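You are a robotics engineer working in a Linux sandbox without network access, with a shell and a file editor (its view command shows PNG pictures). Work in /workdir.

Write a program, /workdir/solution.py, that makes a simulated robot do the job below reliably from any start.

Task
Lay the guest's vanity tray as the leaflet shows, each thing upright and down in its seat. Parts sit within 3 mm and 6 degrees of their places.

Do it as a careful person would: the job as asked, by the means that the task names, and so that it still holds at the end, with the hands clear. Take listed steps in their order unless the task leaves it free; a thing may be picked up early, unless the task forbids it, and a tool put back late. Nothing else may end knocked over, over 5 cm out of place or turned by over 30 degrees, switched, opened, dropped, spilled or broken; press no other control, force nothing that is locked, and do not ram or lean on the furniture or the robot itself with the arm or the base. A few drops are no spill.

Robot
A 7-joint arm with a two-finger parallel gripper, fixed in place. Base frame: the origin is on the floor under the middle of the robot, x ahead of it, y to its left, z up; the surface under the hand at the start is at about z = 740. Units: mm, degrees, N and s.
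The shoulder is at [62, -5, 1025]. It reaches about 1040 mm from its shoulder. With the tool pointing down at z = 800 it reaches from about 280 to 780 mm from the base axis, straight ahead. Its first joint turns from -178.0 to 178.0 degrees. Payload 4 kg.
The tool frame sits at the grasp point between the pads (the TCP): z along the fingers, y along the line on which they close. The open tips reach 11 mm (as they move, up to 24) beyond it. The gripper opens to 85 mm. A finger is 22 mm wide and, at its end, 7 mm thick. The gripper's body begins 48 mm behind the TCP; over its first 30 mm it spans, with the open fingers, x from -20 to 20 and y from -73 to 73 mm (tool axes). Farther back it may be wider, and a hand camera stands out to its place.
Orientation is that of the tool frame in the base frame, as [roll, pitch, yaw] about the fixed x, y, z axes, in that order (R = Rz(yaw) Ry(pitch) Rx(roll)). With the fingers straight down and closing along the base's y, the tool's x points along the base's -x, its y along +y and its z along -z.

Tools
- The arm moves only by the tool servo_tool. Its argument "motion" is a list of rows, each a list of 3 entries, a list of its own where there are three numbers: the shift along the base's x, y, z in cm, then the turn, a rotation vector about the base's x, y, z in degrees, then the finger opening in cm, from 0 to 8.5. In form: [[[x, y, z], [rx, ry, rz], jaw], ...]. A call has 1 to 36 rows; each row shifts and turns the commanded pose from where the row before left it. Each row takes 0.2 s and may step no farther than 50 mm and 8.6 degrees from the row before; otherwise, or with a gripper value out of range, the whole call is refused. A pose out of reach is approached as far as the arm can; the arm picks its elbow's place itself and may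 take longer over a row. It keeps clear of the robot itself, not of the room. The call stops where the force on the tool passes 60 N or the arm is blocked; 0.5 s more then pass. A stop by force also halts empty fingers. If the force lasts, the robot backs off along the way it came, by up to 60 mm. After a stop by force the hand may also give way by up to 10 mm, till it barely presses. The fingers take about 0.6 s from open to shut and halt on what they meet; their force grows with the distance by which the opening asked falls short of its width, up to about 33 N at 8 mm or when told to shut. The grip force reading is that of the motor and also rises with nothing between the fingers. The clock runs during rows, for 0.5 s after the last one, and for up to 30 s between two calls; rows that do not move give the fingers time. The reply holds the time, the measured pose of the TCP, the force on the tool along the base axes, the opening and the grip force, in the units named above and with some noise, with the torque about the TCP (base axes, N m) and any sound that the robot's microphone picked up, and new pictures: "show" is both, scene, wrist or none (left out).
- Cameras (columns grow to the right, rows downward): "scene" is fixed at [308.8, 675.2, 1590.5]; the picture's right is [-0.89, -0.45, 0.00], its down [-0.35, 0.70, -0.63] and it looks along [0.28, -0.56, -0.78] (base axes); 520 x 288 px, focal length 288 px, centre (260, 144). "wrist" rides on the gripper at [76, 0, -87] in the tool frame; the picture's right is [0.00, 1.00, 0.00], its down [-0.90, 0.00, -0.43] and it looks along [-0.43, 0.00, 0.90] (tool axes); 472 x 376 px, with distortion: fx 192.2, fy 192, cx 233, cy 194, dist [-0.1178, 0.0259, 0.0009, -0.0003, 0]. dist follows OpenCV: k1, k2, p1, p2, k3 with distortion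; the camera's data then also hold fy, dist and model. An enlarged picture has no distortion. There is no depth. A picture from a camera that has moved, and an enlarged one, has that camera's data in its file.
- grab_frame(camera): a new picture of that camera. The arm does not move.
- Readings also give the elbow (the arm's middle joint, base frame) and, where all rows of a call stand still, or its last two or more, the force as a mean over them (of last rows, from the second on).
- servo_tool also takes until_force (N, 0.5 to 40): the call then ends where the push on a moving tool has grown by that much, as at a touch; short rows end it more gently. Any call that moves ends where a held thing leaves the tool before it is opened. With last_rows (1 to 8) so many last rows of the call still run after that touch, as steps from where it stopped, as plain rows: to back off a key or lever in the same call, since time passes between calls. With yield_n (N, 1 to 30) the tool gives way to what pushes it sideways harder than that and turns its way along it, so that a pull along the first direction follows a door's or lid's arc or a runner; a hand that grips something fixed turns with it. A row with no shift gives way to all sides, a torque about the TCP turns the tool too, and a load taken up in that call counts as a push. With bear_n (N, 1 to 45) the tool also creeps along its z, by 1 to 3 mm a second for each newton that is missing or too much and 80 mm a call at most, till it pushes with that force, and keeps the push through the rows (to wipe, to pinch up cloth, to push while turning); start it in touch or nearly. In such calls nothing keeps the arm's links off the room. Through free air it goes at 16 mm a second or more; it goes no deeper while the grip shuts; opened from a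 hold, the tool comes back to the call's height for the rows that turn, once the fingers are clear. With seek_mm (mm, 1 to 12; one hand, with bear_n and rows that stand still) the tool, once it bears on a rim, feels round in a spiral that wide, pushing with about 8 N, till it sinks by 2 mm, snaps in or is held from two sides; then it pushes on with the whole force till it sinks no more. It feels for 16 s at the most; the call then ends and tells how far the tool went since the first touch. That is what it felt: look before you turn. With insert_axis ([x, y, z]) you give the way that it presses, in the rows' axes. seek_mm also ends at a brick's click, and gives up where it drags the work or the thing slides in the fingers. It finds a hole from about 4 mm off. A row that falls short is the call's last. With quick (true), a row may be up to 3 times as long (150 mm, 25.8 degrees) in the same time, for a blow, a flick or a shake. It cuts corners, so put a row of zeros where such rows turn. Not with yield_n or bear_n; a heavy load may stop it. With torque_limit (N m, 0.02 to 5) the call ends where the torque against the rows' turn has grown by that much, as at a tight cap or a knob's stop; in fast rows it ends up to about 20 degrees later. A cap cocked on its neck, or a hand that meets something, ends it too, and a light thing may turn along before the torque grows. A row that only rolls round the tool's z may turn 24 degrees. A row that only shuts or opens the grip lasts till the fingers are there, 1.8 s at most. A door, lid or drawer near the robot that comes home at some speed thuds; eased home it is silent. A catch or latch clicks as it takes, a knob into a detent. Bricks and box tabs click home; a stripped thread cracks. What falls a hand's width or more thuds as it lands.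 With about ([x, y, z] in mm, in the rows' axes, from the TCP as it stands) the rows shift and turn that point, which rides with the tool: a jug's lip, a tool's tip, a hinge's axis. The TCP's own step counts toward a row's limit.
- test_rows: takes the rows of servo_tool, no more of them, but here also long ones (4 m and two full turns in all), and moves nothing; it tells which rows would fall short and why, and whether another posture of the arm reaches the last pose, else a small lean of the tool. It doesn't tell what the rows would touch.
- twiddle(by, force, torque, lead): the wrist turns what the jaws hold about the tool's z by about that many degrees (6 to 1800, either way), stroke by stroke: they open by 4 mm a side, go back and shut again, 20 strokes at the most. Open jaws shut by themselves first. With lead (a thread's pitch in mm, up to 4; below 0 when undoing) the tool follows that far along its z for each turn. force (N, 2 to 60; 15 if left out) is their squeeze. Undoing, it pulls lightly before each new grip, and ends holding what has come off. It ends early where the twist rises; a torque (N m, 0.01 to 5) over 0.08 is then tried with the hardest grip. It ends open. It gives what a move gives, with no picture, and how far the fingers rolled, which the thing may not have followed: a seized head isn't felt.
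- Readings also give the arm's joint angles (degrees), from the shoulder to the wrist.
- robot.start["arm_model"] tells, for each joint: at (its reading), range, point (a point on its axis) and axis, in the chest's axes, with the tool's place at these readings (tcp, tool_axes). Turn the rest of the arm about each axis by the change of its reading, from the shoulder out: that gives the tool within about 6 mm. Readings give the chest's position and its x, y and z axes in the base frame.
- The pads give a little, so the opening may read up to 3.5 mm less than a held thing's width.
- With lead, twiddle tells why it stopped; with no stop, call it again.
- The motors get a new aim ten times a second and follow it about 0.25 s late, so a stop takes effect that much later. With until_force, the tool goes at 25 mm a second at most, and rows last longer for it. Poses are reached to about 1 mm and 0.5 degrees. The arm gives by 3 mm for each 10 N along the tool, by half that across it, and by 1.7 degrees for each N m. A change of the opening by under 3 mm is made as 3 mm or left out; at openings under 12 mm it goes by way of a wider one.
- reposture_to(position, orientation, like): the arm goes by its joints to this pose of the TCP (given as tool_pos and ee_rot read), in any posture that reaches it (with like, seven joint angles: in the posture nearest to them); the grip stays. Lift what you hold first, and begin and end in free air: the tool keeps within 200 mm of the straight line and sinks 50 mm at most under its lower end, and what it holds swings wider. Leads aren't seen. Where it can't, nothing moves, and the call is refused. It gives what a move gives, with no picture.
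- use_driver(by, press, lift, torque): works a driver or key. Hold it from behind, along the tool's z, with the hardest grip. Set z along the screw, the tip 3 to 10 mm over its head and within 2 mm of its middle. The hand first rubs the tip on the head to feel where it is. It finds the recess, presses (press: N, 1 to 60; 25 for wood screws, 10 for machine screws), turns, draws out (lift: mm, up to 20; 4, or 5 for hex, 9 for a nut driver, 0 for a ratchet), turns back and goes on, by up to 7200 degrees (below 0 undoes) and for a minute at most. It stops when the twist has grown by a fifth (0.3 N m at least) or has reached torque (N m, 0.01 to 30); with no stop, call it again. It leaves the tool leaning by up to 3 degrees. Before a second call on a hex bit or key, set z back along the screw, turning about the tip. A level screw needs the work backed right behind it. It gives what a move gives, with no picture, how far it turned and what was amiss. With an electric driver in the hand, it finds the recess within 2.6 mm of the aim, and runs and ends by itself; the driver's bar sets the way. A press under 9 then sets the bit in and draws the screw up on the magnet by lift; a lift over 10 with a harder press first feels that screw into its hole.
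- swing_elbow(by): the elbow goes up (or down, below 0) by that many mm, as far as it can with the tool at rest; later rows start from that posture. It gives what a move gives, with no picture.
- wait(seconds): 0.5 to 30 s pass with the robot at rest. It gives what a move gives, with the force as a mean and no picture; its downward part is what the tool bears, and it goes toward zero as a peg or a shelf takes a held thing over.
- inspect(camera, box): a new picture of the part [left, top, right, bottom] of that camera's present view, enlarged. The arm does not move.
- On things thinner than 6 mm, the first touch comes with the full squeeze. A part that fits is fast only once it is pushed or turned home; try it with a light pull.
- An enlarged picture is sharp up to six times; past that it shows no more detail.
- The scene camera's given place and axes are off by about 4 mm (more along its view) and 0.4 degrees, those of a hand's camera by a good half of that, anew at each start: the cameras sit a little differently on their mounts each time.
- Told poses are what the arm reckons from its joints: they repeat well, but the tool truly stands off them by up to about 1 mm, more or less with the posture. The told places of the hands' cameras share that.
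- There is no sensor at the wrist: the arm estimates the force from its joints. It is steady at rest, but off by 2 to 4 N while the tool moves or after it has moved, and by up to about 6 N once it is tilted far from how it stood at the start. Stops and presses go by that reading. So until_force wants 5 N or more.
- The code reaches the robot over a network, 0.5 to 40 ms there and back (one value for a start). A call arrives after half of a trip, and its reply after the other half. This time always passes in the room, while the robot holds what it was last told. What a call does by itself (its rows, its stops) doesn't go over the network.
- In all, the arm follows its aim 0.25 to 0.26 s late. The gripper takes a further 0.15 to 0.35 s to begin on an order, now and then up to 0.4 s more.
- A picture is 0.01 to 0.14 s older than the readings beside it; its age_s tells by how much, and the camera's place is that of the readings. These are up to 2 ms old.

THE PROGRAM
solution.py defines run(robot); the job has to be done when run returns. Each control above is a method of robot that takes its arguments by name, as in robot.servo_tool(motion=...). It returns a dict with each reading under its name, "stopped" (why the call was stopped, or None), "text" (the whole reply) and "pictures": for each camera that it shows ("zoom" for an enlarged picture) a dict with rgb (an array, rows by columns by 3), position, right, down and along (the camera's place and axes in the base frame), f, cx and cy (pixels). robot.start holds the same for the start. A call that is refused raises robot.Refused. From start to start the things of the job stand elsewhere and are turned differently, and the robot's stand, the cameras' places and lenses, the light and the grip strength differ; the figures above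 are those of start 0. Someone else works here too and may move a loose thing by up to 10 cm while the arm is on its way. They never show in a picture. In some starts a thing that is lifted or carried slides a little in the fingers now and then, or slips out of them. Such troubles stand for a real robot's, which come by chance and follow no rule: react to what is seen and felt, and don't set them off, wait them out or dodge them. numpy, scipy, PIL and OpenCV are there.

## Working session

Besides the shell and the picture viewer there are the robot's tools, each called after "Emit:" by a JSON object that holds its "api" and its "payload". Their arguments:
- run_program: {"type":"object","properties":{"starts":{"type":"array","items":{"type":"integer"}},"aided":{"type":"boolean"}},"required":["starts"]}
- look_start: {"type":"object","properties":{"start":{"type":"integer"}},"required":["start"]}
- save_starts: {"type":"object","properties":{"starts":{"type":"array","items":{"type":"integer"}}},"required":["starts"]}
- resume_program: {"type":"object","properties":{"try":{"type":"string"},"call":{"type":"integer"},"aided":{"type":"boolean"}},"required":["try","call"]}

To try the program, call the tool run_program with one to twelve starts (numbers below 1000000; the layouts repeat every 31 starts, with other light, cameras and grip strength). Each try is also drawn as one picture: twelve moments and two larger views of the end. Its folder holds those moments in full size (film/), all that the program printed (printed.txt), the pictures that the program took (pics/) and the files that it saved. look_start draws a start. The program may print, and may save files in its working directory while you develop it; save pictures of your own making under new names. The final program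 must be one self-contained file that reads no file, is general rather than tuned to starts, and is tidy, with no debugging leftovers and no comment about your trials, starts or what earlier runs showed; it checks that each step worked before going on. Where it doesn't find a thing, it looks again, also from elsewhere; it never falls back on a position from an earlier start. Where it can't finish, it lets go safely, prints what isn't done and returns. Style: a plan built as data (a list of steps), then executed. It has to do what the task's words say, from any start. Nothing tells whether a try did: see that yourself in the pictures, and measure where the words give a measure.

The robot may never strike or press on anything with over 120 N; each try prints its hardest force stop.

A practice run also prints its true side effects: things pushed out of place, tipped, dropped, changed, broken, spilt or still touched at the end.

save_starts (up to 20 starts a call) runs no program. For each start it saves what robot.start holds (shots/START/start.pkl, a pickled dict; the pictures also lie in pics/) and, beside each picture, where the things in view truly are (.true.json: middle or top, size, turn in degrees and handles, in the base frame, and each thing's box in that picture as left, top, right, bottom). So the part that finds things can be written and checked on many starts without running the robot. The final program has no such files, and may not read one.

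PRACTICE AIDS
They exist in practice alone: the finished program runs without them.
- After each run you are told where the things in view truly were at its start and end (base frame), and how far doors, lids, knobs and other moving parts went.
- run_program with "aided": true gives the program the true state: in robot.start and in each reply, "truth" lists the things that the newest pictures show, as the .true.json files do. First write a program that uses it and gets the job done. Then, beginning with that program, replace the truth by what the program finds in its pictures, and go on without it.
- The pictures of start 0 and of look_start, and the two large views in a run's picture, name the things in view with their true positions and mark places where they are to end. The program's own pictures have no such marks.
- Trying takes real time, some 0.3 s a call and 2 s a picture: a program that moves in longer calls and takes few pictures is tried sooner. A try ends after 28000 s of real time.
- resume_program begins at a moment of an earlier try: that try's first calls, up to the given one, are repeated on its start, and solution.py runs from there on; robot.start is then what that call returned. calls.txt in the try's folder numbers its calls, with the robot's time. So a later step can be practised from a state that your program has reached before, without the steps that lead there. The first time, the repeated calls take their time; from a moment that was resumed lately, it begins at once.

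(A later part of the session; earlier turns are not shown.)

```bash
cd /workdir; ls; ls dev; wc -l dev/m*.py; cat dev/build.sh; cat ev.sh f.sh
```

```text
__pycache__
dev
ev.sh
f.sh
mont.py
pics
runs
seg.sh
shots
slips.sh
solution.py
start0
v
base0.py
build.sh
cal2.py
cal3.py
cal4.py
cal_parts.py
cal_tray.py
calib.py
col.pkl
colstat.py
drops.py
geo.py
hooks.py
lib.py
m0_head.py
m1_geo.py
m2_things.py
m3_vision.py
m4_arm.py
m5_world.py
m6_job.py
old
rect.py
show.py
t1.py
t_aim.py
t_cm.py
t_col.py
t_col2.py
t_crop.py
t_end.py
t_free.py
t_held.py
t_hover.py
t_leaf.py
t_plan.py
t_press.py
t_rest.py
t_rev.py
t_room.py
t_seat.py
t_soap.py
t_tone.py
t_wide.py
t_z.py
   24 dev/m0_head.py
  174 dev/m1_geo.py
  125 dev/m2_things.py
  388 dev/m3_vision.py
  132 dev/m4_arm.py
  261 dev/m5_world.py
  398 dev/m6_job.py
 1502 total
cd /workdir/dev
cat m0_head.py m1_geo.py m2_things.py m3_vision.py m4_arm.py m5_world.py m6_job.py > ../solution.py
if [ "$1" != final ]; then cat hooks.py >> ../solution.py; fi
if [ "$1" = drops ]; then cat drops.py >> ../solution.py; echo "_DROP.update($2)" >> ../solution.py; fi
python3 -m py_compile ../solution.py && wc -l ../solution.py
for d in /workdir/runs/$1*; do echo "== $(basename $d)"; grep -h -e MOVED -e SLID -e STOP -e MISHAP -e NOTE $d/dbg.txt | cut -c1-150 | head -${2:-14}; done
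# f.sh run pattern nlines [k-th match] : log without the routine lines
grep -v -e "^  #.*pic" -e KEYS /workdir/runs/$1/dbg.txt | awk -v pat="$2" -v k=${4:-1} '$0~pat{c++} c>=k' | awk '/^take_stock/{s=1;print;next} /^(lay|MISHAP)/{s=0} {if(!s|| /spot|MOVED|STOP/)print}' | grep -v -e "^seated" -e "fit vanity" | awk '/\(5, 5, 6, 10/{n++; if(n>0)next} {print}' | cut -c1-${5:-170} | head -$3
```

```bash
cd /workdir; cat dev/m0_head.py dev/m1_geo.py dev/m2_things.py
```

```text
"""Lays the guest's vanity tray in the order of its leaflet.

Things are found by colour and outline, then measured by fitting their edges. Each part is measured
again in the fingers, in one picture with its seat, lowered under a force guard, and checked after it
is let go. Units are mm, degrees and N; a pose is a 4 x 4 matrix in the base frame.
"""
from dataclasses import dataclass
from functools import cached_property
from itertools import product

import cv2
import numpy as np
from scipy.optimize import least_squares
from scipy.spatial.transform import Rotation

UP = np.array([0.0, 0.0, 1.0])
TABLE_Z = 740.0
FLOORS = {"table": TABLE_Z, "slate": TABLE_Z + 4, "wood": TABLE_Z + 6}    # what a part may stand on, by its colour


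class Mishap(Exception):
    """A step did not go as planned."""


# ---------------------------------------------------------------- geometry

def unit(v):
    return v / np.maximum(np.linalg.norm(v, axis=-1, keepdims=True), 1e-9)


def turn(*rotvec):
    return Rotation.from_rotvec(rotvec, degrees=True).as_matrix()


def rotvec(matrix):
    return Rotation.from_matrix(matrix).as_rotvec(degrees=True)


def pose(place=(0, 0, 0), axes=None):
    out = np.eye(4)
    out[:3, 3] = place
    if axes is not None:
        out[:3, :3] = axes
    return out


def flat(x, y, z, yaw=0.0):
    return pose((x, y, z), turn(0, 0, yaw))


def inverse(p):
    return pose(-p[:3, :3].T @ p[:3, 3], p[:3, :3].T)


def carry(p, points):
    return np.asarray(points, float) @ p[:3, :3].T + p[:3, 3]


def shifted(p, by):
    return pose(p[:3, 3] + by, p[:3, :3])


def yaw_of(p):
    return np.degrees(np.arctan2(p[1, 0], p[0, 0]))


def tilt_of(p):
    return np.degrees(np.arccos(np.clip(p[2, 2], -1, 1)))


def wrap(angle, period=360.0):
    return (angle + period / 2) % period - period / 2


class Solid:
    """An upright prism. An outline is a radius or a pair of half sides.

    A hole goes down to `floor`, and its mouth is chamfered down by `lead`.
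    """

    def __init__(self, outline, z0, z1, hole=None, floor=None, lead=0.0, at=(0, 0), rounding=0.0):
        self.outline, self.z0, self.z1, self.rounding = outline, z0, z1, rounding
        self.hole, self.floor, self.lead = hole, z0 if floor is None else floor, lead
        self.at = np.array([at[0], at[1], 0.0])

    @staticmethod
    def ring(outline, step):
        """Points along an outline and their outward normals."""
        if np.isscalar(outline):
            count = 4 * int(np.ceil(1.6 * outline / step))
            angle = (np.arange(count) + 0.5) * 2 * np.pi / count
            normal = np.stack([np.cos(angle), np.sin(angle), 0 * angle], 1)
            return outline * normal, normal
        points, normals = [], []
        for axis in (0, 1):
            count = int(np.ceil(2 * outline[1 - axis] / step))
            for side in (-1, 1):
                p, n = np.zeros((count, 3)), np.zeros((count, 3))
                p[:, 1 - axis] = ((2 * np.arange(count) + 1) / count - 1) * max(outline[1 - axis] - 1, 0.5)
                p[:, axis], n[:, axis] = side * outline[axis], side
                points.append(p)
                normals.append(n)
        return np.vstack(points), np.vstack(normals)

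    def edges(self, eye, step):
        """Points on edges and contours as seen from eye, their tangents, and points just off them."""
        eye = eye - self.at
        r = self.rounding
        points, normals = self.ring(np.subtract(self.outline, r), step)
        found = [(points + z * UP, normals, np.tile(cap, (len(points), 1)))
                 for z, cap in ((self.z1 - r, UP), (self.z0 + r, -UP))]
        heights = np.linspace(self.z0 + r, self.z1 - r, int((self.z1 - self.z0) / step) + 2)[1:-1, None] * UP
        core = np.subtract(self.outline, r)
        if np.isscalar(core):
            bearing = np.arctan2(eye[1], eye[0])
            spread = np.arccos(min(self.outline / max(np.hypot(eye[0], eye[1]), 1e-6), 1.0))
            for side in (-1, 1):
                a = bearing + side * spread
                faces = [np.array([np.cos(a + d), np.sin(a + d), 0]) for d in (0, -0.3, 0.3)]
                found.append((core * faces[0] + heights, *(np.tile(f, (len(heights), 1)) for f in faces[1:])))
        else:
            for sx, sy in ((1, 1), (1, -1), (-1, 1), (-1, -1)):
                faces = ([sx, 0.0, 0], [0, sy, 0.0])
                found.append(([sx * core[0], sy * core[1], 0] + heights, *(np.tile(f, (len(heights), 1)) for f in faces)))
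        points, first, second = (np.vstack(column) for column in zip(*found))
        tangent, outward = unit(np.cross(first, second)), unit(first + second)
        sight = unit(eye - points)
        contour = np.sum(first * sight, 1) * np.sum(second * sight, 1) < 0
        across = unit(np.cross(tangent, sight))
        across *= np.sign(np.sum(across * outward, 1, keepdims=True))
        outward = np.where(contour[:, None], across, outward)
        keep = contour | (r < 2)
        points = points + r * outward
        probes = np.where(keep[:, None], points + 0.3 * outward, [0, 0, (self.z0 + self.z1) / 2])
        if self.hole is not None:
            ring, normals = self.ring(self.hole, step)
            along = np.cross(normals, UP)
            points = np.vstack([points, ring + (self.z1 - self.lead) * UP, ring + self.floor * UP])
            probes = np.vstack([probes, ring + (self.z1 + 0.3) * UP, ring - 0.3 * normals + (self.floor + 0.3) * UP])
            tangent = np.vstack([tangent, along, along])
        return points + self.at, tangent, probes + self.at

    @staticmethod
    def span(outline, origin, rays):
        """Where rays enter and leave an endless prism."""
        if np.isscalar(outline):
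            a = np.maximum(np.sum(rays[:, :2] ** 2, 1), 1e-9)
            b = rays[:, :2] @ origin[:2]
            square = b * b - a * (origin[:2] @ origin[:2] - outline ** 2)
            root = np.sqrt(np.maximum(square, 0))
            return (-b - root) / a, (-b + root) / a
        low = (-np.array(outline) - origin[:2]) / rays[:, :2]
        high = (np.array(outline) - origin[:2]) / rays[:, :2]
        return np.minimum(low, high).max(1), np.maximum(low, high).min(1)

    def hides(self, eye, points, grow=0.0):
        """Which points lie behind this solid, grown by `grow`, as seen from eye."""
        rays = points - eye
        rays = np.where(np.abs(rays) < 1e-6, 1e-6, rays)
        origin = eye - self.at
        low, high = (self.z0 - grow - origin[2]) / rays[:, 2], (self.z1 + grow - origin[2]) / rays[:, 2]
        enter, leave = self.span(np.add(self.outline, grow), origin, rays)
        enter = np.maximum(np.maximum(enter, np.minimum(low, high)), 0)
        leave = np.minimum(np.minimum(leave, np.maximum(low, high)), 1)
        hidden = leave > enter
        if self.hole is not None:
            hole_in, hole_out = self.span(np.subtract(self.hole, grow), origin, rays)
            lowest = origin[2] + np.minimum(enter * rays[:, 2], leave * rays[:, 2])
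            hidden &= (hole_in > enter) | (hole_out < leave) | (lowest < self.floor - 0.01)
        return hidden

    def distance(self, points):
        """How far points are from this solid; below 0 inside it."""
        p = points - self.at

        def beyond(outline):
            if np.isscalar(outline):
                return np.hypot(p[:, 0], p[:, 1]) - outline
            return joined(np.abs(p[:, 0]) - outline[0], np.abs(p[:, 1]) - outline[1])

        def joined(a, b):
            return np.hypot(np.maximum(a, 0), np.maximum(b, 0)) + np.minimum(np.maximum(a, b), 0)

        gap = joined(beyond(self.outline), np.maximum(p[:, 2] - self.z1, self.z0 - p[:, 2]))
        if self.hole is not None:
            gap = np.maximum(gap, -np.maximum(beyond(self.hole), self.floor - p[:, 2]))
        return gap

    @cached_property
    def hull(self):
        """Points round the foot, the waist and the top."""
        ring = self.ring(self.outline, max(np.max(self.outline) / 10, 7))[0]
        if not np.isscalar(self.outline):
            corners = np.array([[1, 1, 0], [1, -1, 0], [-1, 1, 0], [-1, -1, 0]])
            ring = np.vstack([ring, corners * [*np.subtract(self.outline, 0.3 * self.rounding), 0]])
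        return np.vstack([ring + self.at + z * UP for z in np.linspace(self.z0, self.z1, 3)])


# ---------------------------------------------------------------- the things and the plan

@dataclass
class Thing:
    """A shape with its origin in the middle of its foot."""
    solids: list
    colours: dict       # how much each colour speaks for it
    period: float       # the turn about its own z after which it is the same; 0 if it is round
    ways: tuple = ()    # rotation vectors of the ways in which it can lie other than upright

    @cached_property
    def hull(self):
        return np.vstack([solid.hull for solid in self.solids])

    @cached_property
    def core(self):
        """Points spread through its body."""
        return np.vstack([share * solid.hull + (1 - share) * solid.hull.mean(0) for solid in self.solids for share in (0.5, 0.85)])

    @cached_property
    def height(self):
        return self.hull[:, 2].max()

    @cached_property
    def middle(self):
        return self.height / 2 * UP

    @cached_property
    def radius(self):
        return np.linalg.norm(self.hull - self.middle, axis=1).max()

    def resting(self, x, y, z, axes):
        """Its pose with these axes, its middle over (x, y) and its lowest point at z."""
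        middle = axes @ self.middle
        return pose((x - middle[0], y - middle[1], z - (self.hull @ axes[2]).min()), axes)


TRAY, LEAFLET = "vanity tray", "leaflet"
THINGS = {
    TRAY: Thing([Solid((101.8, 106.7), 0, 22, (95.2, 100.2), floor=6.4),
                 Solid((30.75, 43.75), 6.4, 14.4, (27.75, 40.75), lead=1.4, at=(-50, 51)),
                 Solid((36.75, 21.75), 6.4, 14.4, (33.75, 18.75), lead=1.4, at=(42, -56)),
                 Solid(17.25, 6.4, 17.8, 13.75, lead=0.9, at=(3, 51)),
                 Solid(28.25, 6.4, 17.8, 24.75, lead=0.9, at=(59, 51)),
                 Solid(32.25, 6.4, 17.8, 28.75, lead=0.9, at=(-50, -56)),
                 *[Solid((4, 2.7), 6.4, 22, at=(x, y)) for x in (-91, 91) for y in (-0.75, -13.25)]],
                {"wood": 1, "yellow": 0}, 360),
    LEAFLET: Thing([Solid((210, 1.5), 0, 300)], {"paper": 1, "pale": -0.3, "table": -0.5, "wood": 0, "yellow": 0, "teal": 0}, 360),
    "divider strip": Thing([Solid((93.7, 2.7), 0, 35.8)], {"brown": 1}, 180, ((90, 0, 0),)),
    "soap rest": Thing([Solid((27.1, 40.1), 0, 23.5, (23.7, 37.3), floor=3)], {"teal": 1, "pale": 0, "paper": 0.3, "slate": -0.5},
                       180, ((90, 0, 0), (0, 90, 0), (180, 0, 0))),
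    "guest soap": Thing([Solid((21, 34), 0, 32, rounding=7.5)], {"yellow": 1}, 180, ((0, 90, 0), (90, 0, 0))),
    "lotion miniature": Thing([Solid(13.1, 0, 63.6, rounding=0.8), Solid(9.5, 65, 81.6, rounding=0.8)],
                              {"pink": 2, "pale": 0.4, "paper": 0.6}, 0, ((90, 0, 0),)),
    "cotton jar": Thing([Solid(23.9, 0, 71.7, 20.5, floor=6, lead=1)], {"teal": 1, "yellow": -0.2, "black": 0}, 0, ((90, 0, 0), (180, 0, 0))),
    "jar stopper": Thing([Solid(19.8, 0, 8), Solid(24.4, 8, 14.4, rounding=1.2), Solid(8.1, 14.4, 29.5, rounding=2)],
                         {"brown": 1}, 0, ((135, 0, 0), (60, 0, 0))),
    "pumice stone": Thing([Solid((33.2, 18), 0, 27.6, rounding=5)], {"pale": 1, "paper": 1}, 180, ((90, 0, 0), (0, 90, 0))),
    "rinsing cup": Thing([Solid(28, 0, 84.6, 24.5, floor=6, lead=1)], {"pale": 1, "paper": 1, "black": 0}, 0, ((90, 0, 0), (180, 0, 0))),
}


@dataclass
class Step:
    """One picture of the leaflet."""
    part: str
    base: str           # what it is put into
    seat: tuple         # where its foot comes to stand, in the base's frame
    depth: float        # how far the seat's rim stands above that
    across: float       # the direction in the part's frame along which the fingers close
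    width: float        # the part's width there
    tips: float         # how far above its foot the finger tips end
    play: float = 0.8   # how far it can shift in its seat
    tight: bool = False     # whether it has to be pressed home


PLAN = [
    Step("divider strip", TRAY, (0, -7, 6), depth=16, across=90, width=6, tips=10),
    Step("soap rest", TRAY, (-50, 51, 6), depth=8.5, across=0, width=54, tips=12.5),
    Step("guest soap", "soap rest", (0, 0, 4), depth=19.5, across=0, width=42, tips=15, play=2.7),
    Step("lotion miniature", TRAY, (3, 51, 6), depth=12, across=0, width=26, tips=38),
    Step("cotton jar", TRAY, (59, 51, 6), depth=12, across=0, width=48, tips=42),
    Step("jar stopper", "cotton jar", (0, 0, 64), depth=8, across=0, width=16, tips=16, tight=True),
    Step("pumice stone", TRAY, (42, -56, 6), depth=8.5, across=90, width=36, tips=11),
    Step("rinsing cup", TRAY, (-50, -56, 6), depth=12, across=0, width=56, tips=54),
]
STEPS = {step.part: step for step in PLAN}


# ---------------------------------------------------------------- the hand's shape

def tip_reach(opening):
    """How far the finger tips reach beyond the TCP."""
    return np.sqrt(57.15 ** 2 - (opening / 2 - 5.5) ** 2) - 32.9


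def hand_solids(opening):
    """What the hand hides from its camera, in the tool frame."""
    tip, half = tip_reach(opening), opening / 2
    solids = [Solid((30, 75), -100, -62)]
    for side in (-1, 1):
        solids += [Solid((11, 4), tip - 45, tip, at=(0, side * (half + 4))),
                   Solid((12, 5), tip - 45, tip - 17, at=(0, side * (half + 12))),
                   Solid((19, 14), -70, tip - 39, at=(0, side * (half + 15))),
                   Solid((19, 35), -70, tip - 52, at=(0, side * (min(half, 13) + 35)))]
    return solids


def hand_points(opening):
    """Points on the hand's skin in the tool frame, and the room that each should be given."""
    tip, half = tip_reach(opening), opening / 2
    found = []
    for back, thickness, wide, room in ((0, 7.5, 11, 1), (9, 7.5, 11, 1), (18, 12, 11, 2), (28, 15, 12, 3),
                                        (38, 24, 19, 4), (50, 30, 20, 5)):
        found += [(x, side * (half + out), tip - back, room)
                  for x in (-wide, 0, wide) for side in (-1, 1) for out in (0, thickness / 2, thickness)]
    found += [(x, y, -48, 6) for x in (-20, 0, 20) for y in np.linspace(-73, 73, 11)]
    found += [(x, y, z, 8) for x in (-80, -60, -40, 40, 60, 78, 95) for y in (-18, 0, 18) for z in (-72, -110)]
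    found += [(x, y, -150, 10) for x in (60, 85) for y in (-45, 0, 45)]
    found += [(47 * np.cos(a), 47 * np.sin(a), z, 10)
              for a in np.arange(12) * np.pi / 6 for z in (-75, -120, -170, -230, -310)]
    found = np.array(found)
    return found[:, :3], found[:, 3]
```

```bash
cd /workdir; cat dev/m3_vision.py dev/m4_arm.py
```

```text
# ---------------------------------------------------------------- seeing

# Log brightness, log red/green and log green/blue relative to the table top: mean and Cholesky factor.
COLOURS = {
    "table": ((0, 0, 0), (0.15, 0, 0.013, -0.003, 0.001, 0.017)),
    "slate": ((-0.63, -0.1, -0.18), (0.2, 0, 0.016, -0.001, 0.005, 0.02)),
    "wood": ((-0.3, 0.1, 0.19), (0.27, -0.021, 0.023, -0.039, 0.038, 0.037)),
    "brown": ((-0.92, 0.19, 0.08), (0.389, -0.021, 0.067, -0.048, 0.076, 0.033)),
    "teal": ((-1.1, -0.82, -0.17), (0.376, 0.201, 0.196, 0.001, 0.003, 0.03)),
    "yellow": ((0.05, -0.01, 0.09), (0.232, -0.002, 0.016, -0.007, 0.007, 0.023)),
    "pink": ((-0.49, 0.26, -0.2), (0.249, -0.006, 0.053, 0.001, -0.011, 0.032)),
    "pale": ((-0.25, -0.06, -0.1), (0.33, 0.001, 0.016, -0.006, 0.008, 0.021)),
    "paper": ((0.24, -0.055, -0.118), (0.11, 0, 0.016, 0, 0.005, 0.018)),
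    "black": ((-1.6, -0.05, -0.07), (0.25, 0, 0.03, 0, 0, 0.05)),
}


def colour_densities(tones):
    densities = []
    for mean, factor in COLOURS.values():
        lower = np.zeros((3, 3))
        lower[np.tril_indices(3)] = factor
        square = np.sum(((tones - np.float32(mean)) @ np.linalg.inv(lower).T.astype(np.float32)) ** 2, -1)
        densities.append((1 + square / 5) ** -4 / np.float32(np.linalg.det(lower)))
    return np.stack(densities, -1)


def hidden_from(eye, points, things):
    """Which points are behind things, given as {name: pose}."""
    hidden = np.zeros(len(points), bool)
    for name, place in things.items():
        back = inverse(place)
        for solid in THINGS[name].solids:
            hidden |= solid.hides(carry(back, eye), carry(back, points), 1.2)
    return hidden


class Camera:
    """What has been learnt about a camera: how it is off its told place, and its tint."""

    def __init__(self, name, first):
        self.name, self.lens = name, first
        self.offset = np.eye(4)
        self.tint = None


class Picture:
    """An undistorted picture, with the hand's pose and opening when it was taken."""

    def __init__(self, camera, data, hand, opening):
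        self.camera, self.rgb, self.hand, self.opening = camera, data["rgb"], hand, opening
        axes = np.stack([data["right"], data["down"], data["along"]], 1)
        self.told = pose(data["position"], Rotation.from_matrix(axes).as_matrix())
        self.f, self.centre = data["f"], np.array([data["cx"], data["cy"]]) - 0.5
        self.size = np.array(self.rgb.shape[1::-1], float)

    @property
    def eye(self):
        return self.told @ self.camera.offset

    def project(self, points):
        p = carry(inverse(self.eye), points)
        return self.centre + self.f * p[..., :2] / np.maximum(p[..., 2:], 1.0)

    def on_level(self, pixels, z):
        """Where the rays of these pixels come down to height z."""
        flat_rays = (np.asarray(pixels, float) - self.centre) / self.f
        rays = np.concatenate([flat_rays, np.ones_like(flat_rays[..., :1])], -1) @ self.eye[:3, :3].T
        return self.eye[:3, 3] + rays * (z - self.eye[2, 3]) / np.minimum(rays[..., 2:], -1e-3)

    def inside(self, pixels, border=0):
        return np.all((pixels >= border) & (pixels <= self.size - 1 - border), -1)

    def scale(self, point):
        """Pixels to the millimetre at this point."""
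        return self.f / max(carry(inverse(self.eye), point)[2], 1.0)

    def hidden(self, points, others):
        """Which points are behind the hand or behind other things."""
        eye, back = self.eye[:3, 3], inverse(self.hand)
        fingers = [solid.hides(carry(back, eye), carry(back, points), 1.2) for solid in hand_solids(self.opening)]
        return hidden_from(eye, points, others) | np.any(fingers, 0)

    def outlines(self, solids, place):
        return [cv2.convexHull(self.project(carry(place, solid.hull)).astype(np.float32))[:, 0] for solid in solids]

    def cover(self, solids, place):
        mask = np.zeros(self.rgb.shape[:2], np.uint8)
        for outline in self.outlines(solids, place):
            cv2.fillConvexPoly(mask, np.round(np.clip(outline, -5000, 5000)).astype(np.int32), 1)
        return mask > 0

    @cached_property
    def slopes(self):
        """The picture's slopes along its columns and rows, in units of its grain."""
        smooth = cv2.GaussianBlur(self.rgb.astype(np.float32), (0, 0), 0.8)
        slopes = [cv2.Sobel(smooth, cv2.CV_32F, *d, scale=1 / 8) for d in ((1, 0), (0, 1))]
        grain = max(float(np.median(np.linalg.norm(slopes[0], axis=2))), 0.8)
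        return [slope / grain for slope in slopes]

    @cached_property
    def colours(self):
        """For each pixel, the odds of each colour."""
        logs = np.log(cv2.GaussianBlur(self.rgb.astype(np.float32), (0, 0), 0.8) + 8)
        tones = np.stack([logs.mean(2), logs[..., 0] - logs[..., 1], logs[..., 1] - logs[..., 2]], -1)
        if self.camera.tint is None:
            self.camera.tint = self.table_tint(tones)
        some = tones[::8, ::8].reshape(-1, 3)
        zeros = [np.float32([level, *self.camera.tint]) for level in np.arange(4.5, 6.3, 0.08)]
        zero = max(zeros, key=lambda z: np.log(colour_densities(some - z).sum(-1) + 30).sum())
        densities = colour_densities(tones - zero)
        return densities / (densities.sum(-1, keepdims=True) + 0.3)

    def table_tint(self, tones):
        """The hue of the commonest bright tone within the arm's reach ahead."""
        rows, columns = np.mgrid[0:tones.shape[0]:5, 0:tones.shape[1]:5]
        ground = self.on_level(np.stack([columns, rows], -1), TABLE_Z)
        tones = tones[rows, columns][(ground[..., 0] > 420) & (np.hypot(ground[..., 0], ground[..., 1]) < 950)]
        tones = tones[tones[:, 0] > np.percentile(tones[:, 0], 45)]
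        near = np.exp(-np.sum(((tones[::10, None] - tones) / [0.25, 0.025, 0.04]) ** 2, 2))
        weight = near[near.sum(1).argmax()]
        return (weight @ tones / weight.sum())[1:]

    def odds(self, colour):
        return self.colours[..., list(COLOURS).index(colour)]

    def votes(self, name):
        """For each pixel, how much its colour speaks for (above 0) or against this thing."""
        return self.colours @ np.float32([THINGS[name].colours.get(colour, -1) for colour in COLOURS])

    def ridges(self, pixels, normals, reach, count):
        """The strongest edges across each pixel's normal: their offsets and strengths from 0 to 1."""
        steps = np.arange(-reach - 1, reach + 1.1, 0.5 if reach < 12 else 1.0)
        along = normals[:, ::-1] * [1, -1]
        gx = gy = 0
        for side in (-2, 0, 2):
            grid = ((pixels + side * along)[:, None] + steps[:, None] * normals[:, None]).astype(np.float32)
            gx = gx + cv2.remap(self.slopes[0], grid, None, cv2.INTER_LINEAR) / 3
            gy = gy + cv2.remap(self.slopes[1], grid, None, cv2.INTER_LINEAR) / 3
        nx, ny = normals[:, 0, None, None], normals[:, 1, None, None]
        across, askew = np.linalg.norm(gx * nx + gy * ny, axis=2), np.linalg.norm(gx * ny - gy * nx, axis=2)
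        before, here, after = across[:, :-2], across[:, 1:-1], across[:, 2:]
        strength = np.maximum(here - 1.5 * askew[:, 1:-1] - 1, 0) * (here >= before) * (here > after)
        offset = steps[1:-1] + (steps[1] - steps[0]) / 2 * (before - after) / np.minimum(before - 2 * here + after, -1e-6)
        best = np.argsort(-strength, axis=1)[:, :count]
        strength = np.take_along_axis(strength, best, 1)
        return np.take_along_axis(offset, best, 1) * (strength > 0), strength / (strength + 3)

    def edges(self, name, place, others):
        """The thing's visible edge points: in space, in the picture, and their normals there."""
        thing = THINGS[name]
        eye = carry(inverse(place), self.eye[:3, 3])
        step = np.clip(thing.radius / 25, 1.5, 4)
        points, tangents, probes = map(np.vstack, zip(*(solid.edges(eye, step) for solid in thing.solids)))
        probes = probes + 0.35 * unit(eye - probes)
        seen = ~np.any([solid.hides(eye, probes, -0.45 * solid.rounding) for solid in thing.solids], 0)
        points, tangents = carry(place, points[seen]), tangents[seen] @ place[:3, :3].T
        pixels = self.project(points)
        run = self.project(points + tangents) - pixels
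        seen = self.inside(pixels, 5) & ~self.hidden(points + 2 * unit(self.eye[:3, 3] - points), others)
        seen &= np.linalg.norm(run, axis=1) > 0.25 * self.scale(place[:3, 3])
        return points[seen], pixels[seen], unit(run[seen])[:, ::-1] * [1, -1]


@dataclass
class Fit:
    pose: np.ndarray
    quality: float = 0.0    # the share of the thing's visible edges that the pictures bear out
    score: float = 0.0      # how closely they do
    count: int = 0          # the number of edge points


def fit_edges(pictures, name, guess, spread, others, frame=None):
    """Moves a thing from `guess` till its edges meet those of the pictures.

    `spread` tells how far the guess may be off: along x, y, z and about them, in `frame` if one is given.
    """
    spread = np.array(spread, float)
    if frame is None:
        frame = pose(carry(guess, THINGS[name].middle))
    others = {other: place for other, place in others.items() if other != name}
    random = np.random.default_rng(0)

    def moved(u):
        return frame @ pose(u[:3] * spread[:3], turn(*(u[3:] * spread[3:]))) @ inverse(frame) @ guess

    u = np.zeros(6)
    for scatter, starts in ((1.0, 160), (0.3, 50), (0.0, 1), (0.0, 1)):
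        slopes, offsets, strengths = [], [], []
        for picture in pictures:
            points, pixels, normals = picture.edges(name, moved(u), others)
            if len(points) < 8:
                continue
            if starts > 1 and len(points) > 260:
                points, pixels, normals = (a[np.linspace(0, len(a) - 1, 260).astype(int)] for a in (points, pixels, normals))
            local = carry(inverse(moved(u)), points)
            slope = np.stack([np.sum((picture.project(carry(moved(u + 0.01 * e), local)) - pixels) * normals, 1) * 100
                              for e in np.eye(6)], 1)
            reach = min(2.5 * scatter * np.linalg.norm(slope, axis=1).max(), 90) + 4
            offset, strength = picture.ridges(pixels, normals, round(reach), 10 if starts > 1 else 3)
            slopes.append(slope)
            offsets.append(np.pad(offset, ((0, 0), (0, 10 - offset.shape[1]))))
            strengths.append(np.pad(strength, ((0, 0), (0, 10 - offset.shape[1]))))
        if not slopes:
            return Fit(guess)
        slope, offset, strength = (np.vstack(a).astype(np.float32) for a in (slopes, offsets, strengths))
        change = scatter * random.normal(size=(starts, 6)) * (np.arange(starts) > 0)[:, None]
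        widest = max(0.3 * scatter * np.median(np.linalg.norm(slope, axis=1)), 1.3)
        for width in np.geomspace(widest, 1.0 if starts > 1 else 0.8, 8 if starts > 1 else 5):
            shift = (change @ slope.T).astype(np.float32)
            pull = strength * np.exp(-0.5 * ((offset - shift[..., None]) / np.float32(width)) ** 2)
            weight = pull.max(2)
            target = offset[np.arange(len(offset)), pull.argmax(2)]
            weighted = weight[..., None] * slope * (100 / len(slope) / width ** 2)
            normal = weighted.transpose(0, 2, 1) @ slope + np.eye(6)
            change = np.linalg.solve(normal, (np.sum(weighted * target[..., None], 1) - u)[..., None])[..., 0]
        best = np.argmax(weight.mean(1) - 0.004 * np.sum((u + change) ** 2, 1))
        u = u + change[best]
    enough = min(len(slope) / 40, 1.0)
    return Fit(moved(u), enough * float(np.mean(weight[best] > 0.2)), enough * float(np.mean(weight[best])), len(slope))


def colour_match(pictures, name, place, others):
    """How well the colours at a pose suit the thing, from -1 to 1; 0.5 if too little of it shows to tell."""
    points, votes = carry(place, THINGS[name].core), []
    for picture in pictures:
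        pixels = picture.project(points)
        seen = picture.inside(pixels) & ~picture.hidden(points, {other: p for other, p in others.items() if other != name})
        columns, rows = np.round(pixels[seen]).astype(int).T
        votes += list(picture.votes(name)[rows, columns])
    return np.mean(votes) if len(votes) > len(points) / 4 else 0.5


def match_outlines(picture, name, votes, seed, attitudes):
    """Slides the thing's outline, in each attitude, over the votes round a seed; gives (score, pose) pairs."""
    thing = THINGS[name]
    scale = picture.scale(seed)
    shrink = min(1.0, (50 if thing.radius > 80 else 24) / (thing.radius * scale))
    half = int(2.3 * thing.radius * scale * shrink) + 3
    origin = picture.project(seed) - half / shrink
    patch = cv2.warpAffine(cv2.blur(votes, (int(1 / shrink),) * 2), np.c_[np.eye(2) / shrink, origin], (2 * half + 1,) * 2,
                           flags=cv2.INTER_LINEAR | cv2.WARP_INVERSE_MAP)
    found = []
    for axes in attitudes:
        place = thing.resting(seed[0], seed[1], TABLE_Z + (0 if name == TRAY else 4), axes)
        outlines = [(outline - origin) * shrink for outline in picture.outlines(thing.solids, place)]
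        corner = np.floor(np.vstack(outlines).min(0)) - 4
        size = (np.ceil(np.vstack(outlines).max(0)) - corner + 5).astype(int)
        if size.max() >= len(patch):
            continue
        inner = np.zeros(size[::-1], np.uint8)
        for outline in outlines:
            cv2.fillConvexPoly(inner, np.round((outline - corner) * 16).astype(np.int32), 1, shift=4)
        band = cv2.dilate(inner, np.ones((7, 7))) - inner
        score = (cv2.matchTemplate(patch, inner.astype(np.float32), cv2.TM_CCORR) / inner.sum()
                 - cv2.matchTemplate(np.maximum(patch, 0), band.astype(np.float32), cv2.TM_CCORR) / band.sum())
        _, top, _, where = cv2.minMaxLoc(score)
        middle = carry(place, thing.middle)
        there = picture.on_level(picture.project(middle) + (where - corner) / shrink, middle[2])
        found.append((top, shifted(place, there - middle)))
    return sorted(found, key=lambda pair: -pair[0])


def attitudes_of(name, fallen):
    """The axes in which a thing is looked for."""
    thing = THINGS[name]
    if name == LEAFLET:
        return [turn(0, 0, yaw) @ turn(-29.5, 0, 0) for yaw in range(-150, -29, 6)]
    upright = np.arange(0, 90 if name == TRAY else max(thing.period, 1), 5 if thing.radius > 80 else 12)
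    attitudes = [turn(0, 0, yaw) for yaw in upright]
    for way in thing.ways if fallen else ():
        span = 1 if thing.period == 0 and way[0] == 180 else 360
        attitudes += [turn(0, 0, yaw) @ turn(*way) for yaw in np.arange(0, span, 6 if thing.radius > 80 else 15)]
    return attitudes


def spot(picture, name, others, allowed, fallen=False):
    """Looks for a thing all over a picture; gives (merit, pose) pairs, the best first."""
    thing = THINGS[name]
    others = {other: place for other, place in others.items() if other != name}
    masked = picture.cover(hand_solids(picture.opening), picture.hand)
    for other, place in others.items():
        if other != TRAY:
            masked |= picture.cover(THINGS[other].solids, place)
    votes = np.where(masked, np.float32(-0.1), picture.votes(name))
    level = TABLE_Z + thing.height / 2
    blur = min(thing.radius / 4, 12 if name in (TRAY, LEAFLET) else 7) * picture.scale(picture.on_level(picture.size / 2, level))
    heat = cv2.GaussianBlur(sum(picture.odds(c) for c, vote in thing.colours.items() if vote >= 1) * ~masked, (0, 0), blur)
    rows, columns = np.mgrid[0:heat.shape[0]:3, 0:heat.shape[1]:3]
    ground = picture.on_level(np.stack([columns, rows], -1), level)
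    heat = heat[rows, columns] * allowed(ground)
    rough = []
    while heat.max() > 0.12 and len(rough) < 18:
        seed = ground[np.unravel_index(heat.argmax(), heat.shape)]
        heat[np.linalg.norm(ground - seed, axis=-1) < 0.9 * thing.radius] = 0
        rough += match_outlines(picture, name, votes, seed, attitudes_of(name, fallen))[:3]
    found = []
    for score, place in sorted(rough, key=lambda pair: -pair[0])[:5 if fallen else 2]:
        if score < 0.05:
            break
        score, place = (match_outlines(picture, name, votes, carry(place, thing.middle), [place[:3, :3]]) or [(score, place)])[0]
        if not allowed(carry(place, thing.middle)):
            continue
        wide = 8 if name in (TRAY, LEAFLET) else 3
        spread = (wide, wide, 2, 0, 0, 4 if thing.period or tilt_of(place) > 10 else 0)
        variants = {TRAY: [flat(0, 0, 0, yaw) for yaw in (0, 90, 180, 270)],
                    LEAFLET: [flat(x, 0, 0) for x in range(-120, 121, 20)]}
        for variant in variants.get(name, [np.eye(4)]):
            fit = fit_edges([picture], name, place @ variant, spread, others)
            found.append((min(score, 1.0) + fit.quality, fit.pose))
    return sorted(found, key=lambda pair: -pair[0])


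def fit_any_way(pictures, name, guesses, others):
    """The best fit of a part that may lie any way, from several guesses."""
    fits = [fit_edges(pictures, name, guess, (5, 5, 6, 10, 10, 10), others) for guess in guesses]
    best = max(fits, key=lambda fit: fit.count * (fit.score - 0.25))
    return fit_edges(pictures, name, best.pose, (2, 2, 2, 3, 3, 3), others)


def tidied(name, place):
    """Of the poses that look the same, the most upright; a round thing is spun till its x is level."""
    thing = THINGS[name]
    if place[2, 2] < 0 and len(thing.solids) == 1 and thing.solids[0].hole is None:
        place = place @ pose(thing.height * UP, turn(180, 0, 0))
    return place if thing.period else place @ flat(0, 0, 0, -np.degrees(np.arctan2(place[2, 0], place[2, 1])))


def free_spots(pictures):
    """Points on the table or on a parts tray with nothing but bare floor round them."""
    spots = []
    for colour in ("table", "slate"):
        ground = np.stack(np.meshgrid(np.arange(250, 850, 5), np.arange(-650, 800, 5), [FLOORS[colour]], indexing="ij"), -1)[:, :, 0]
        bare = np.zeros(ground.shape[:2], bool)
        for picture in pictures:
            edges = cv2.dilate(np.linalg.norm(np.dstack(picture.slopes), axis=2), np.ones((5, 5))) > 7
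            odds = picture.odds(colour) * ~edges * ~picture.cover(hand_solids(picture.opening), picture.hand)
            bare |= cv2.remap(odds, picture.project(ground).astype(np.float32), None, cv2.INTER_LINEAR) > 0.5
        clearance = 5 * cv2.distanceTransform(np.pad(bare, 1).astype(np.uint8), cv2.DIST_L2, 5)[1:-1, 1:-1]
        clearance[np.abs(np.linalg.norm(ground[..., :2], axis=-1) - 570) > 140] = 0
        while clearance.max() > (55 if len(spots) > 1 else 40):
            spots.append(ground[np.unravel_index(clearance.argmax(), clearance.shape)])
            clearance[np.linalg.norm(ground - spots[-1], axis=-1) < 100] = 0
    return spots


def table_outline(picture):
    """The table top's outline in the base frame."""
    top = cv2.morphologyEx((picture.odds("table") > 0.6).astype(np.uint8), cv2.MORPH_OPEN, np.ones((5, 5)))
    rows, columns = np.nonzero(top)
    ground = picture.on_level(np.stack([columns, rows], 1), TABLE_Z)[:, :2]
    return cv2.convexHull(ground[np.linalg.norm(ground, axis=1) < 1100].astype(np.float32))[:, 0]


def within(outline, points, margin=0.0):
    """Which points lie over a convex outline, by at least the margin."""
    sides = unit(np.roll(outline, -1, 0) - outline)
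    inward = sides[:, ::-1] * [-1, 1]
    return np.all(points[..., :2] @ inward.T - np.sum(outline * inward, 1) > margin, -1)


def calibrate(pictures, tray, others):
    """Finds how the hand's camera sits on its mount from views of the tray; gives the tray's pose."""
    camera = pictures[0].camera
    for spread in ((4, 4, 3, 0.5, 0.5, 1.5), (1, 1, 1, 0.3, 0.3, 0.5)):
        sights = []
        for picture in pictures:
            fit = fit_edges([picture], TRAY, tray, spread, others)
            if fit.quality < 0.45:
                raise Mishap("the tray does not show where it was")
            points = picture.edges(TRAY, fit.pose, others)[0][::10]
            sights.append((picture, carry(inverse(fit.pose), points), picture.project(points)))

        def misfit(u):
            camera.offset = pose(u[:3], turn(*u[3:6]))
            place = flat(u[6], u[7], TABLE_Z + u[8], u[9])
            errors = [(picture.project(carry(place, points)) - pixels).ravel() / np.sqrt(len(points))
                      for picture, points, pixels in sights]
            return np.concatenate(errors + [0.3 * u[:3] / 3, 0.3 * u[3:6] / 0.3, [0.3 * u[8] / 0.5]])

        solution = least_squares(misfit, [0, 0, 0, 0, 0, 0, *tray[:2, 3], 0, yaw_of(tray)]).x
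        if np.linalg.norm(misfit(solution)) > 6:
            camera.offset = np.eye(4)
            raise Mishap("the views of the tray disagree")
        tray = flat(solution[6], solution[7], TABLE_Z, solution[9])
    return tray


# ---------------------------------------------------------------- moving

SHOULDER = np.array([60.0, 0.0, 1025.0])
UPPER_ARM, FOREARM, HAND_LENGTH = 420.8, 314.3, 309.5
TRAVEL_Z = 905.0        # the empty hand clears everything on the table at this height


def tool_axes(heading, lean=0.0):
    """Fingers down with the camera toward the heading, and leaning to point that way."""
    return turn(0, 0, heading) @ turn(0, -lean, 0) @ np.diag([1.0, -1.0, -1.0])


def bearing(hand):
    return np.degrees(np.arctan2(hand[1, 3], hand[0, 3] - SHOULDER[0]))


def twist(hand):
    """How far the last joint is turned at this pose, roughly."""
    x, y = hand[:3, 0], hand[:3, 1]
    return wrap(np.degrees(np.arctan2(x[1] + y[0], x[0] - y[1])) - bearing(hand))


def in_reach(hand):
    wrist = hand[:3, 3] - HAND_LENGTH * hand[:3, 2] - SHOULDER
    span = np.linalg.norm(wrist)
    if not 330 < span < 712 or np.hypot(wrist[0], wrist[1]) < 170 or abs(twist(hand)) > 140:
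        return False
    dip = np.arccos((span ** 2 + FOREARM ** 2 - UPPER_ARM ** 2) / (2 * span * FOREARM))
    forearm = np.cos(dip) * unit(wrist) - np.sin(dip) * unit(UP - wrist * wrist[2] / span ** 2)
    return forearm @ hand[:3, 2] > np.cos(np.radians(108))


def at_height(hand, z):
    """The pose above this one at height z, drawn toward the robot if that brings it into reach."""
    high = shifted(hand, (z - hand[2, 3]) * UP)
    inward = turn(0, 0, bearing(hand)) @ [-1, 0, 0]
    return next(filter(in_reach, (shifted(high, pull * inward) for pull in range(0, 41, 5))), high)


class Arm:
    def __init__(self, robot):
        self.robot = robot
        self.jaw = 85.0
        self.held = None    # the pose of what is held, in the tool frame
        self.read(robot.start)
        self.aim = self.hand

    def read(self, reply):
        self.hand = pose(reply["tool_pos"], Rotation.from_euler("xyz", reply["ee_rot"], degrees=True).as_matrix())
        self.opening, self.joints = reply["opening"], reply["joint angles"]
        self.force = np.linalg.norm(reply["force"])
        return reply["stopped"]

    def send(self, poses, **options):
        """Commands the hand through poses; tells why it was stopped, if it was."""
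        rows = [[((b - a)[:3, 3] / 10).tolist(), rotvec(b[:3, :3] @ a[:3, :3].T).tolist(), self.jaw / 10]
                for a, b in zip([self.aim] + poses, poses)]
        for first in range(0, len(rows), 36):
            stopped = self.read(self.robot.servo_tool(motion=rows[first:first + 36], **options))
            if stopped:
                break
        # Rows count from the commanded pose, which the hand meets only to a millimetre.
        self.aim = self.hand if stopped or self.miss(poses[-1]) > 2.5 else self.way(poses[-1], self.hand)[0](0.25)
        if self.held is not None and (self.opening < self.jaw + 1.5 or "left the tool" in (stopped or "")):
            self.held = None
            raise Mishap("the part slipped out of the fingers")
        return stopped

    def way(self, start, goal):
        """A straight way as a function of the share gone, and the turn on it; it never winds the last joint up."""
        wound = twist(start) if abs(twist(start)) < 150 else self.joints[6] + wrap(twist(start) - self.joints[6])
        swing = twist(goal) + bearing(goal) - wound - bearing(start)
        rest = rotvec(turn(0, 0, -swing) @ goal[:3, :3] @ start[:3, :3].T)

        def at(share):
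            return pose(start[:3, 3] + share * (goal - start)[:3, 3],
                        turn(0, 0, share * swing) @ turn(*(share * rest)) @ start[:3, :3])
        return at, abs(swing) + np.linalg.norm(rest)

    def glide(self, goal, stride=40.0, **options):
        """Moves straight to a pose with a soft start and end, by `stride` mm a row at most."""
        at, angle = self.way(self.aim, goal)
        need = max(np.linalg.norm((goal - self.aim)[:3, 3]) / stride, angle / 7.5)
        paces = [1.0]
        while sum(paces) / max(paces) < need or (len(paces) < 3 and need > 0.3):
            count = len(paces) + 1
            paces = [min(i + 1, count - i, 3) for i in range(count)]
        return self.send([at(share) for share in np.cumsum(paces) / sum(paces)], **options)

    def miss(self, goal):
        return max(np.linalg.norm((goal - self.hand)[:3, 3]), np.linalg.norm(rotvec(goal[:3, :3] @ self.hand[:3, :3].T)))

    def go(self, goal, stride=40.0, within_mm=2.0, **options):
        """Moves to a pose, and checks that it got there."""
        for _ in range(3):
            if self.glide(goal, stride, **options) or self.force > 14:
                raise Mishap("the arm met something on its way")
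            if self.miss(goal) < within_mm:
                return
        if self.miss(goal) > 3:
            raise Mishap("the arm does not get where it should")

    def rise_to(self, z, stride=25.0):
        if self.hand[2, 3] < z - 2:
            self.go(at_height(self.aim, z), stride, within_mm=3)

    def withdraw(self):
        """Lifts the hand over everything, and straightens the arm if it has drifted into a twisted posture."""
        if max(abs(self.joints[2]), abs(self.joints[4])) > 70 or self.joints[5] < 0:
            self.glide(at_height(self.aim, max(self.aim[2, 3], TRAVEL_Z + 90)), 25)
            heading = bearing(self.hand)
            self.read(self.robot.reposture_to(position=(turn(0, 0, heading) @ [520, 0, 1020]).tolist(),
                                              orientation=[180, 0, heading], like=[heading, 25, 0, 80, 0, 75, 0]))
            self.aim = self.hand
        self.rise_to(TRAVEL_Z)

    def press(self, goal, force):
        """Lowers the hand to a pose and beyond till it meets that force, then eases off."""
        beyond = shifted(goal, -(1 + 0.6 * force) * UP)
        if not self.glide(beyond, 2.5, until_force=force):
            self.aim = beyond
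            self.send([shifted(beyond, (self.hand - beyond)[2, 3] * UP)])

    def feel_in(self, force):
        """Feels round for the seat on whose rim the held part bears, and pushes the part in."""
        self.send([self.aim] * 4, bear_n=force, seek_mm=2.5, insert_axis=[0, 0, -1])

    def grip(self, opening):
        self.jaw = float(np.clip(opening, 0, 85))
        self.send([self.aim])
```

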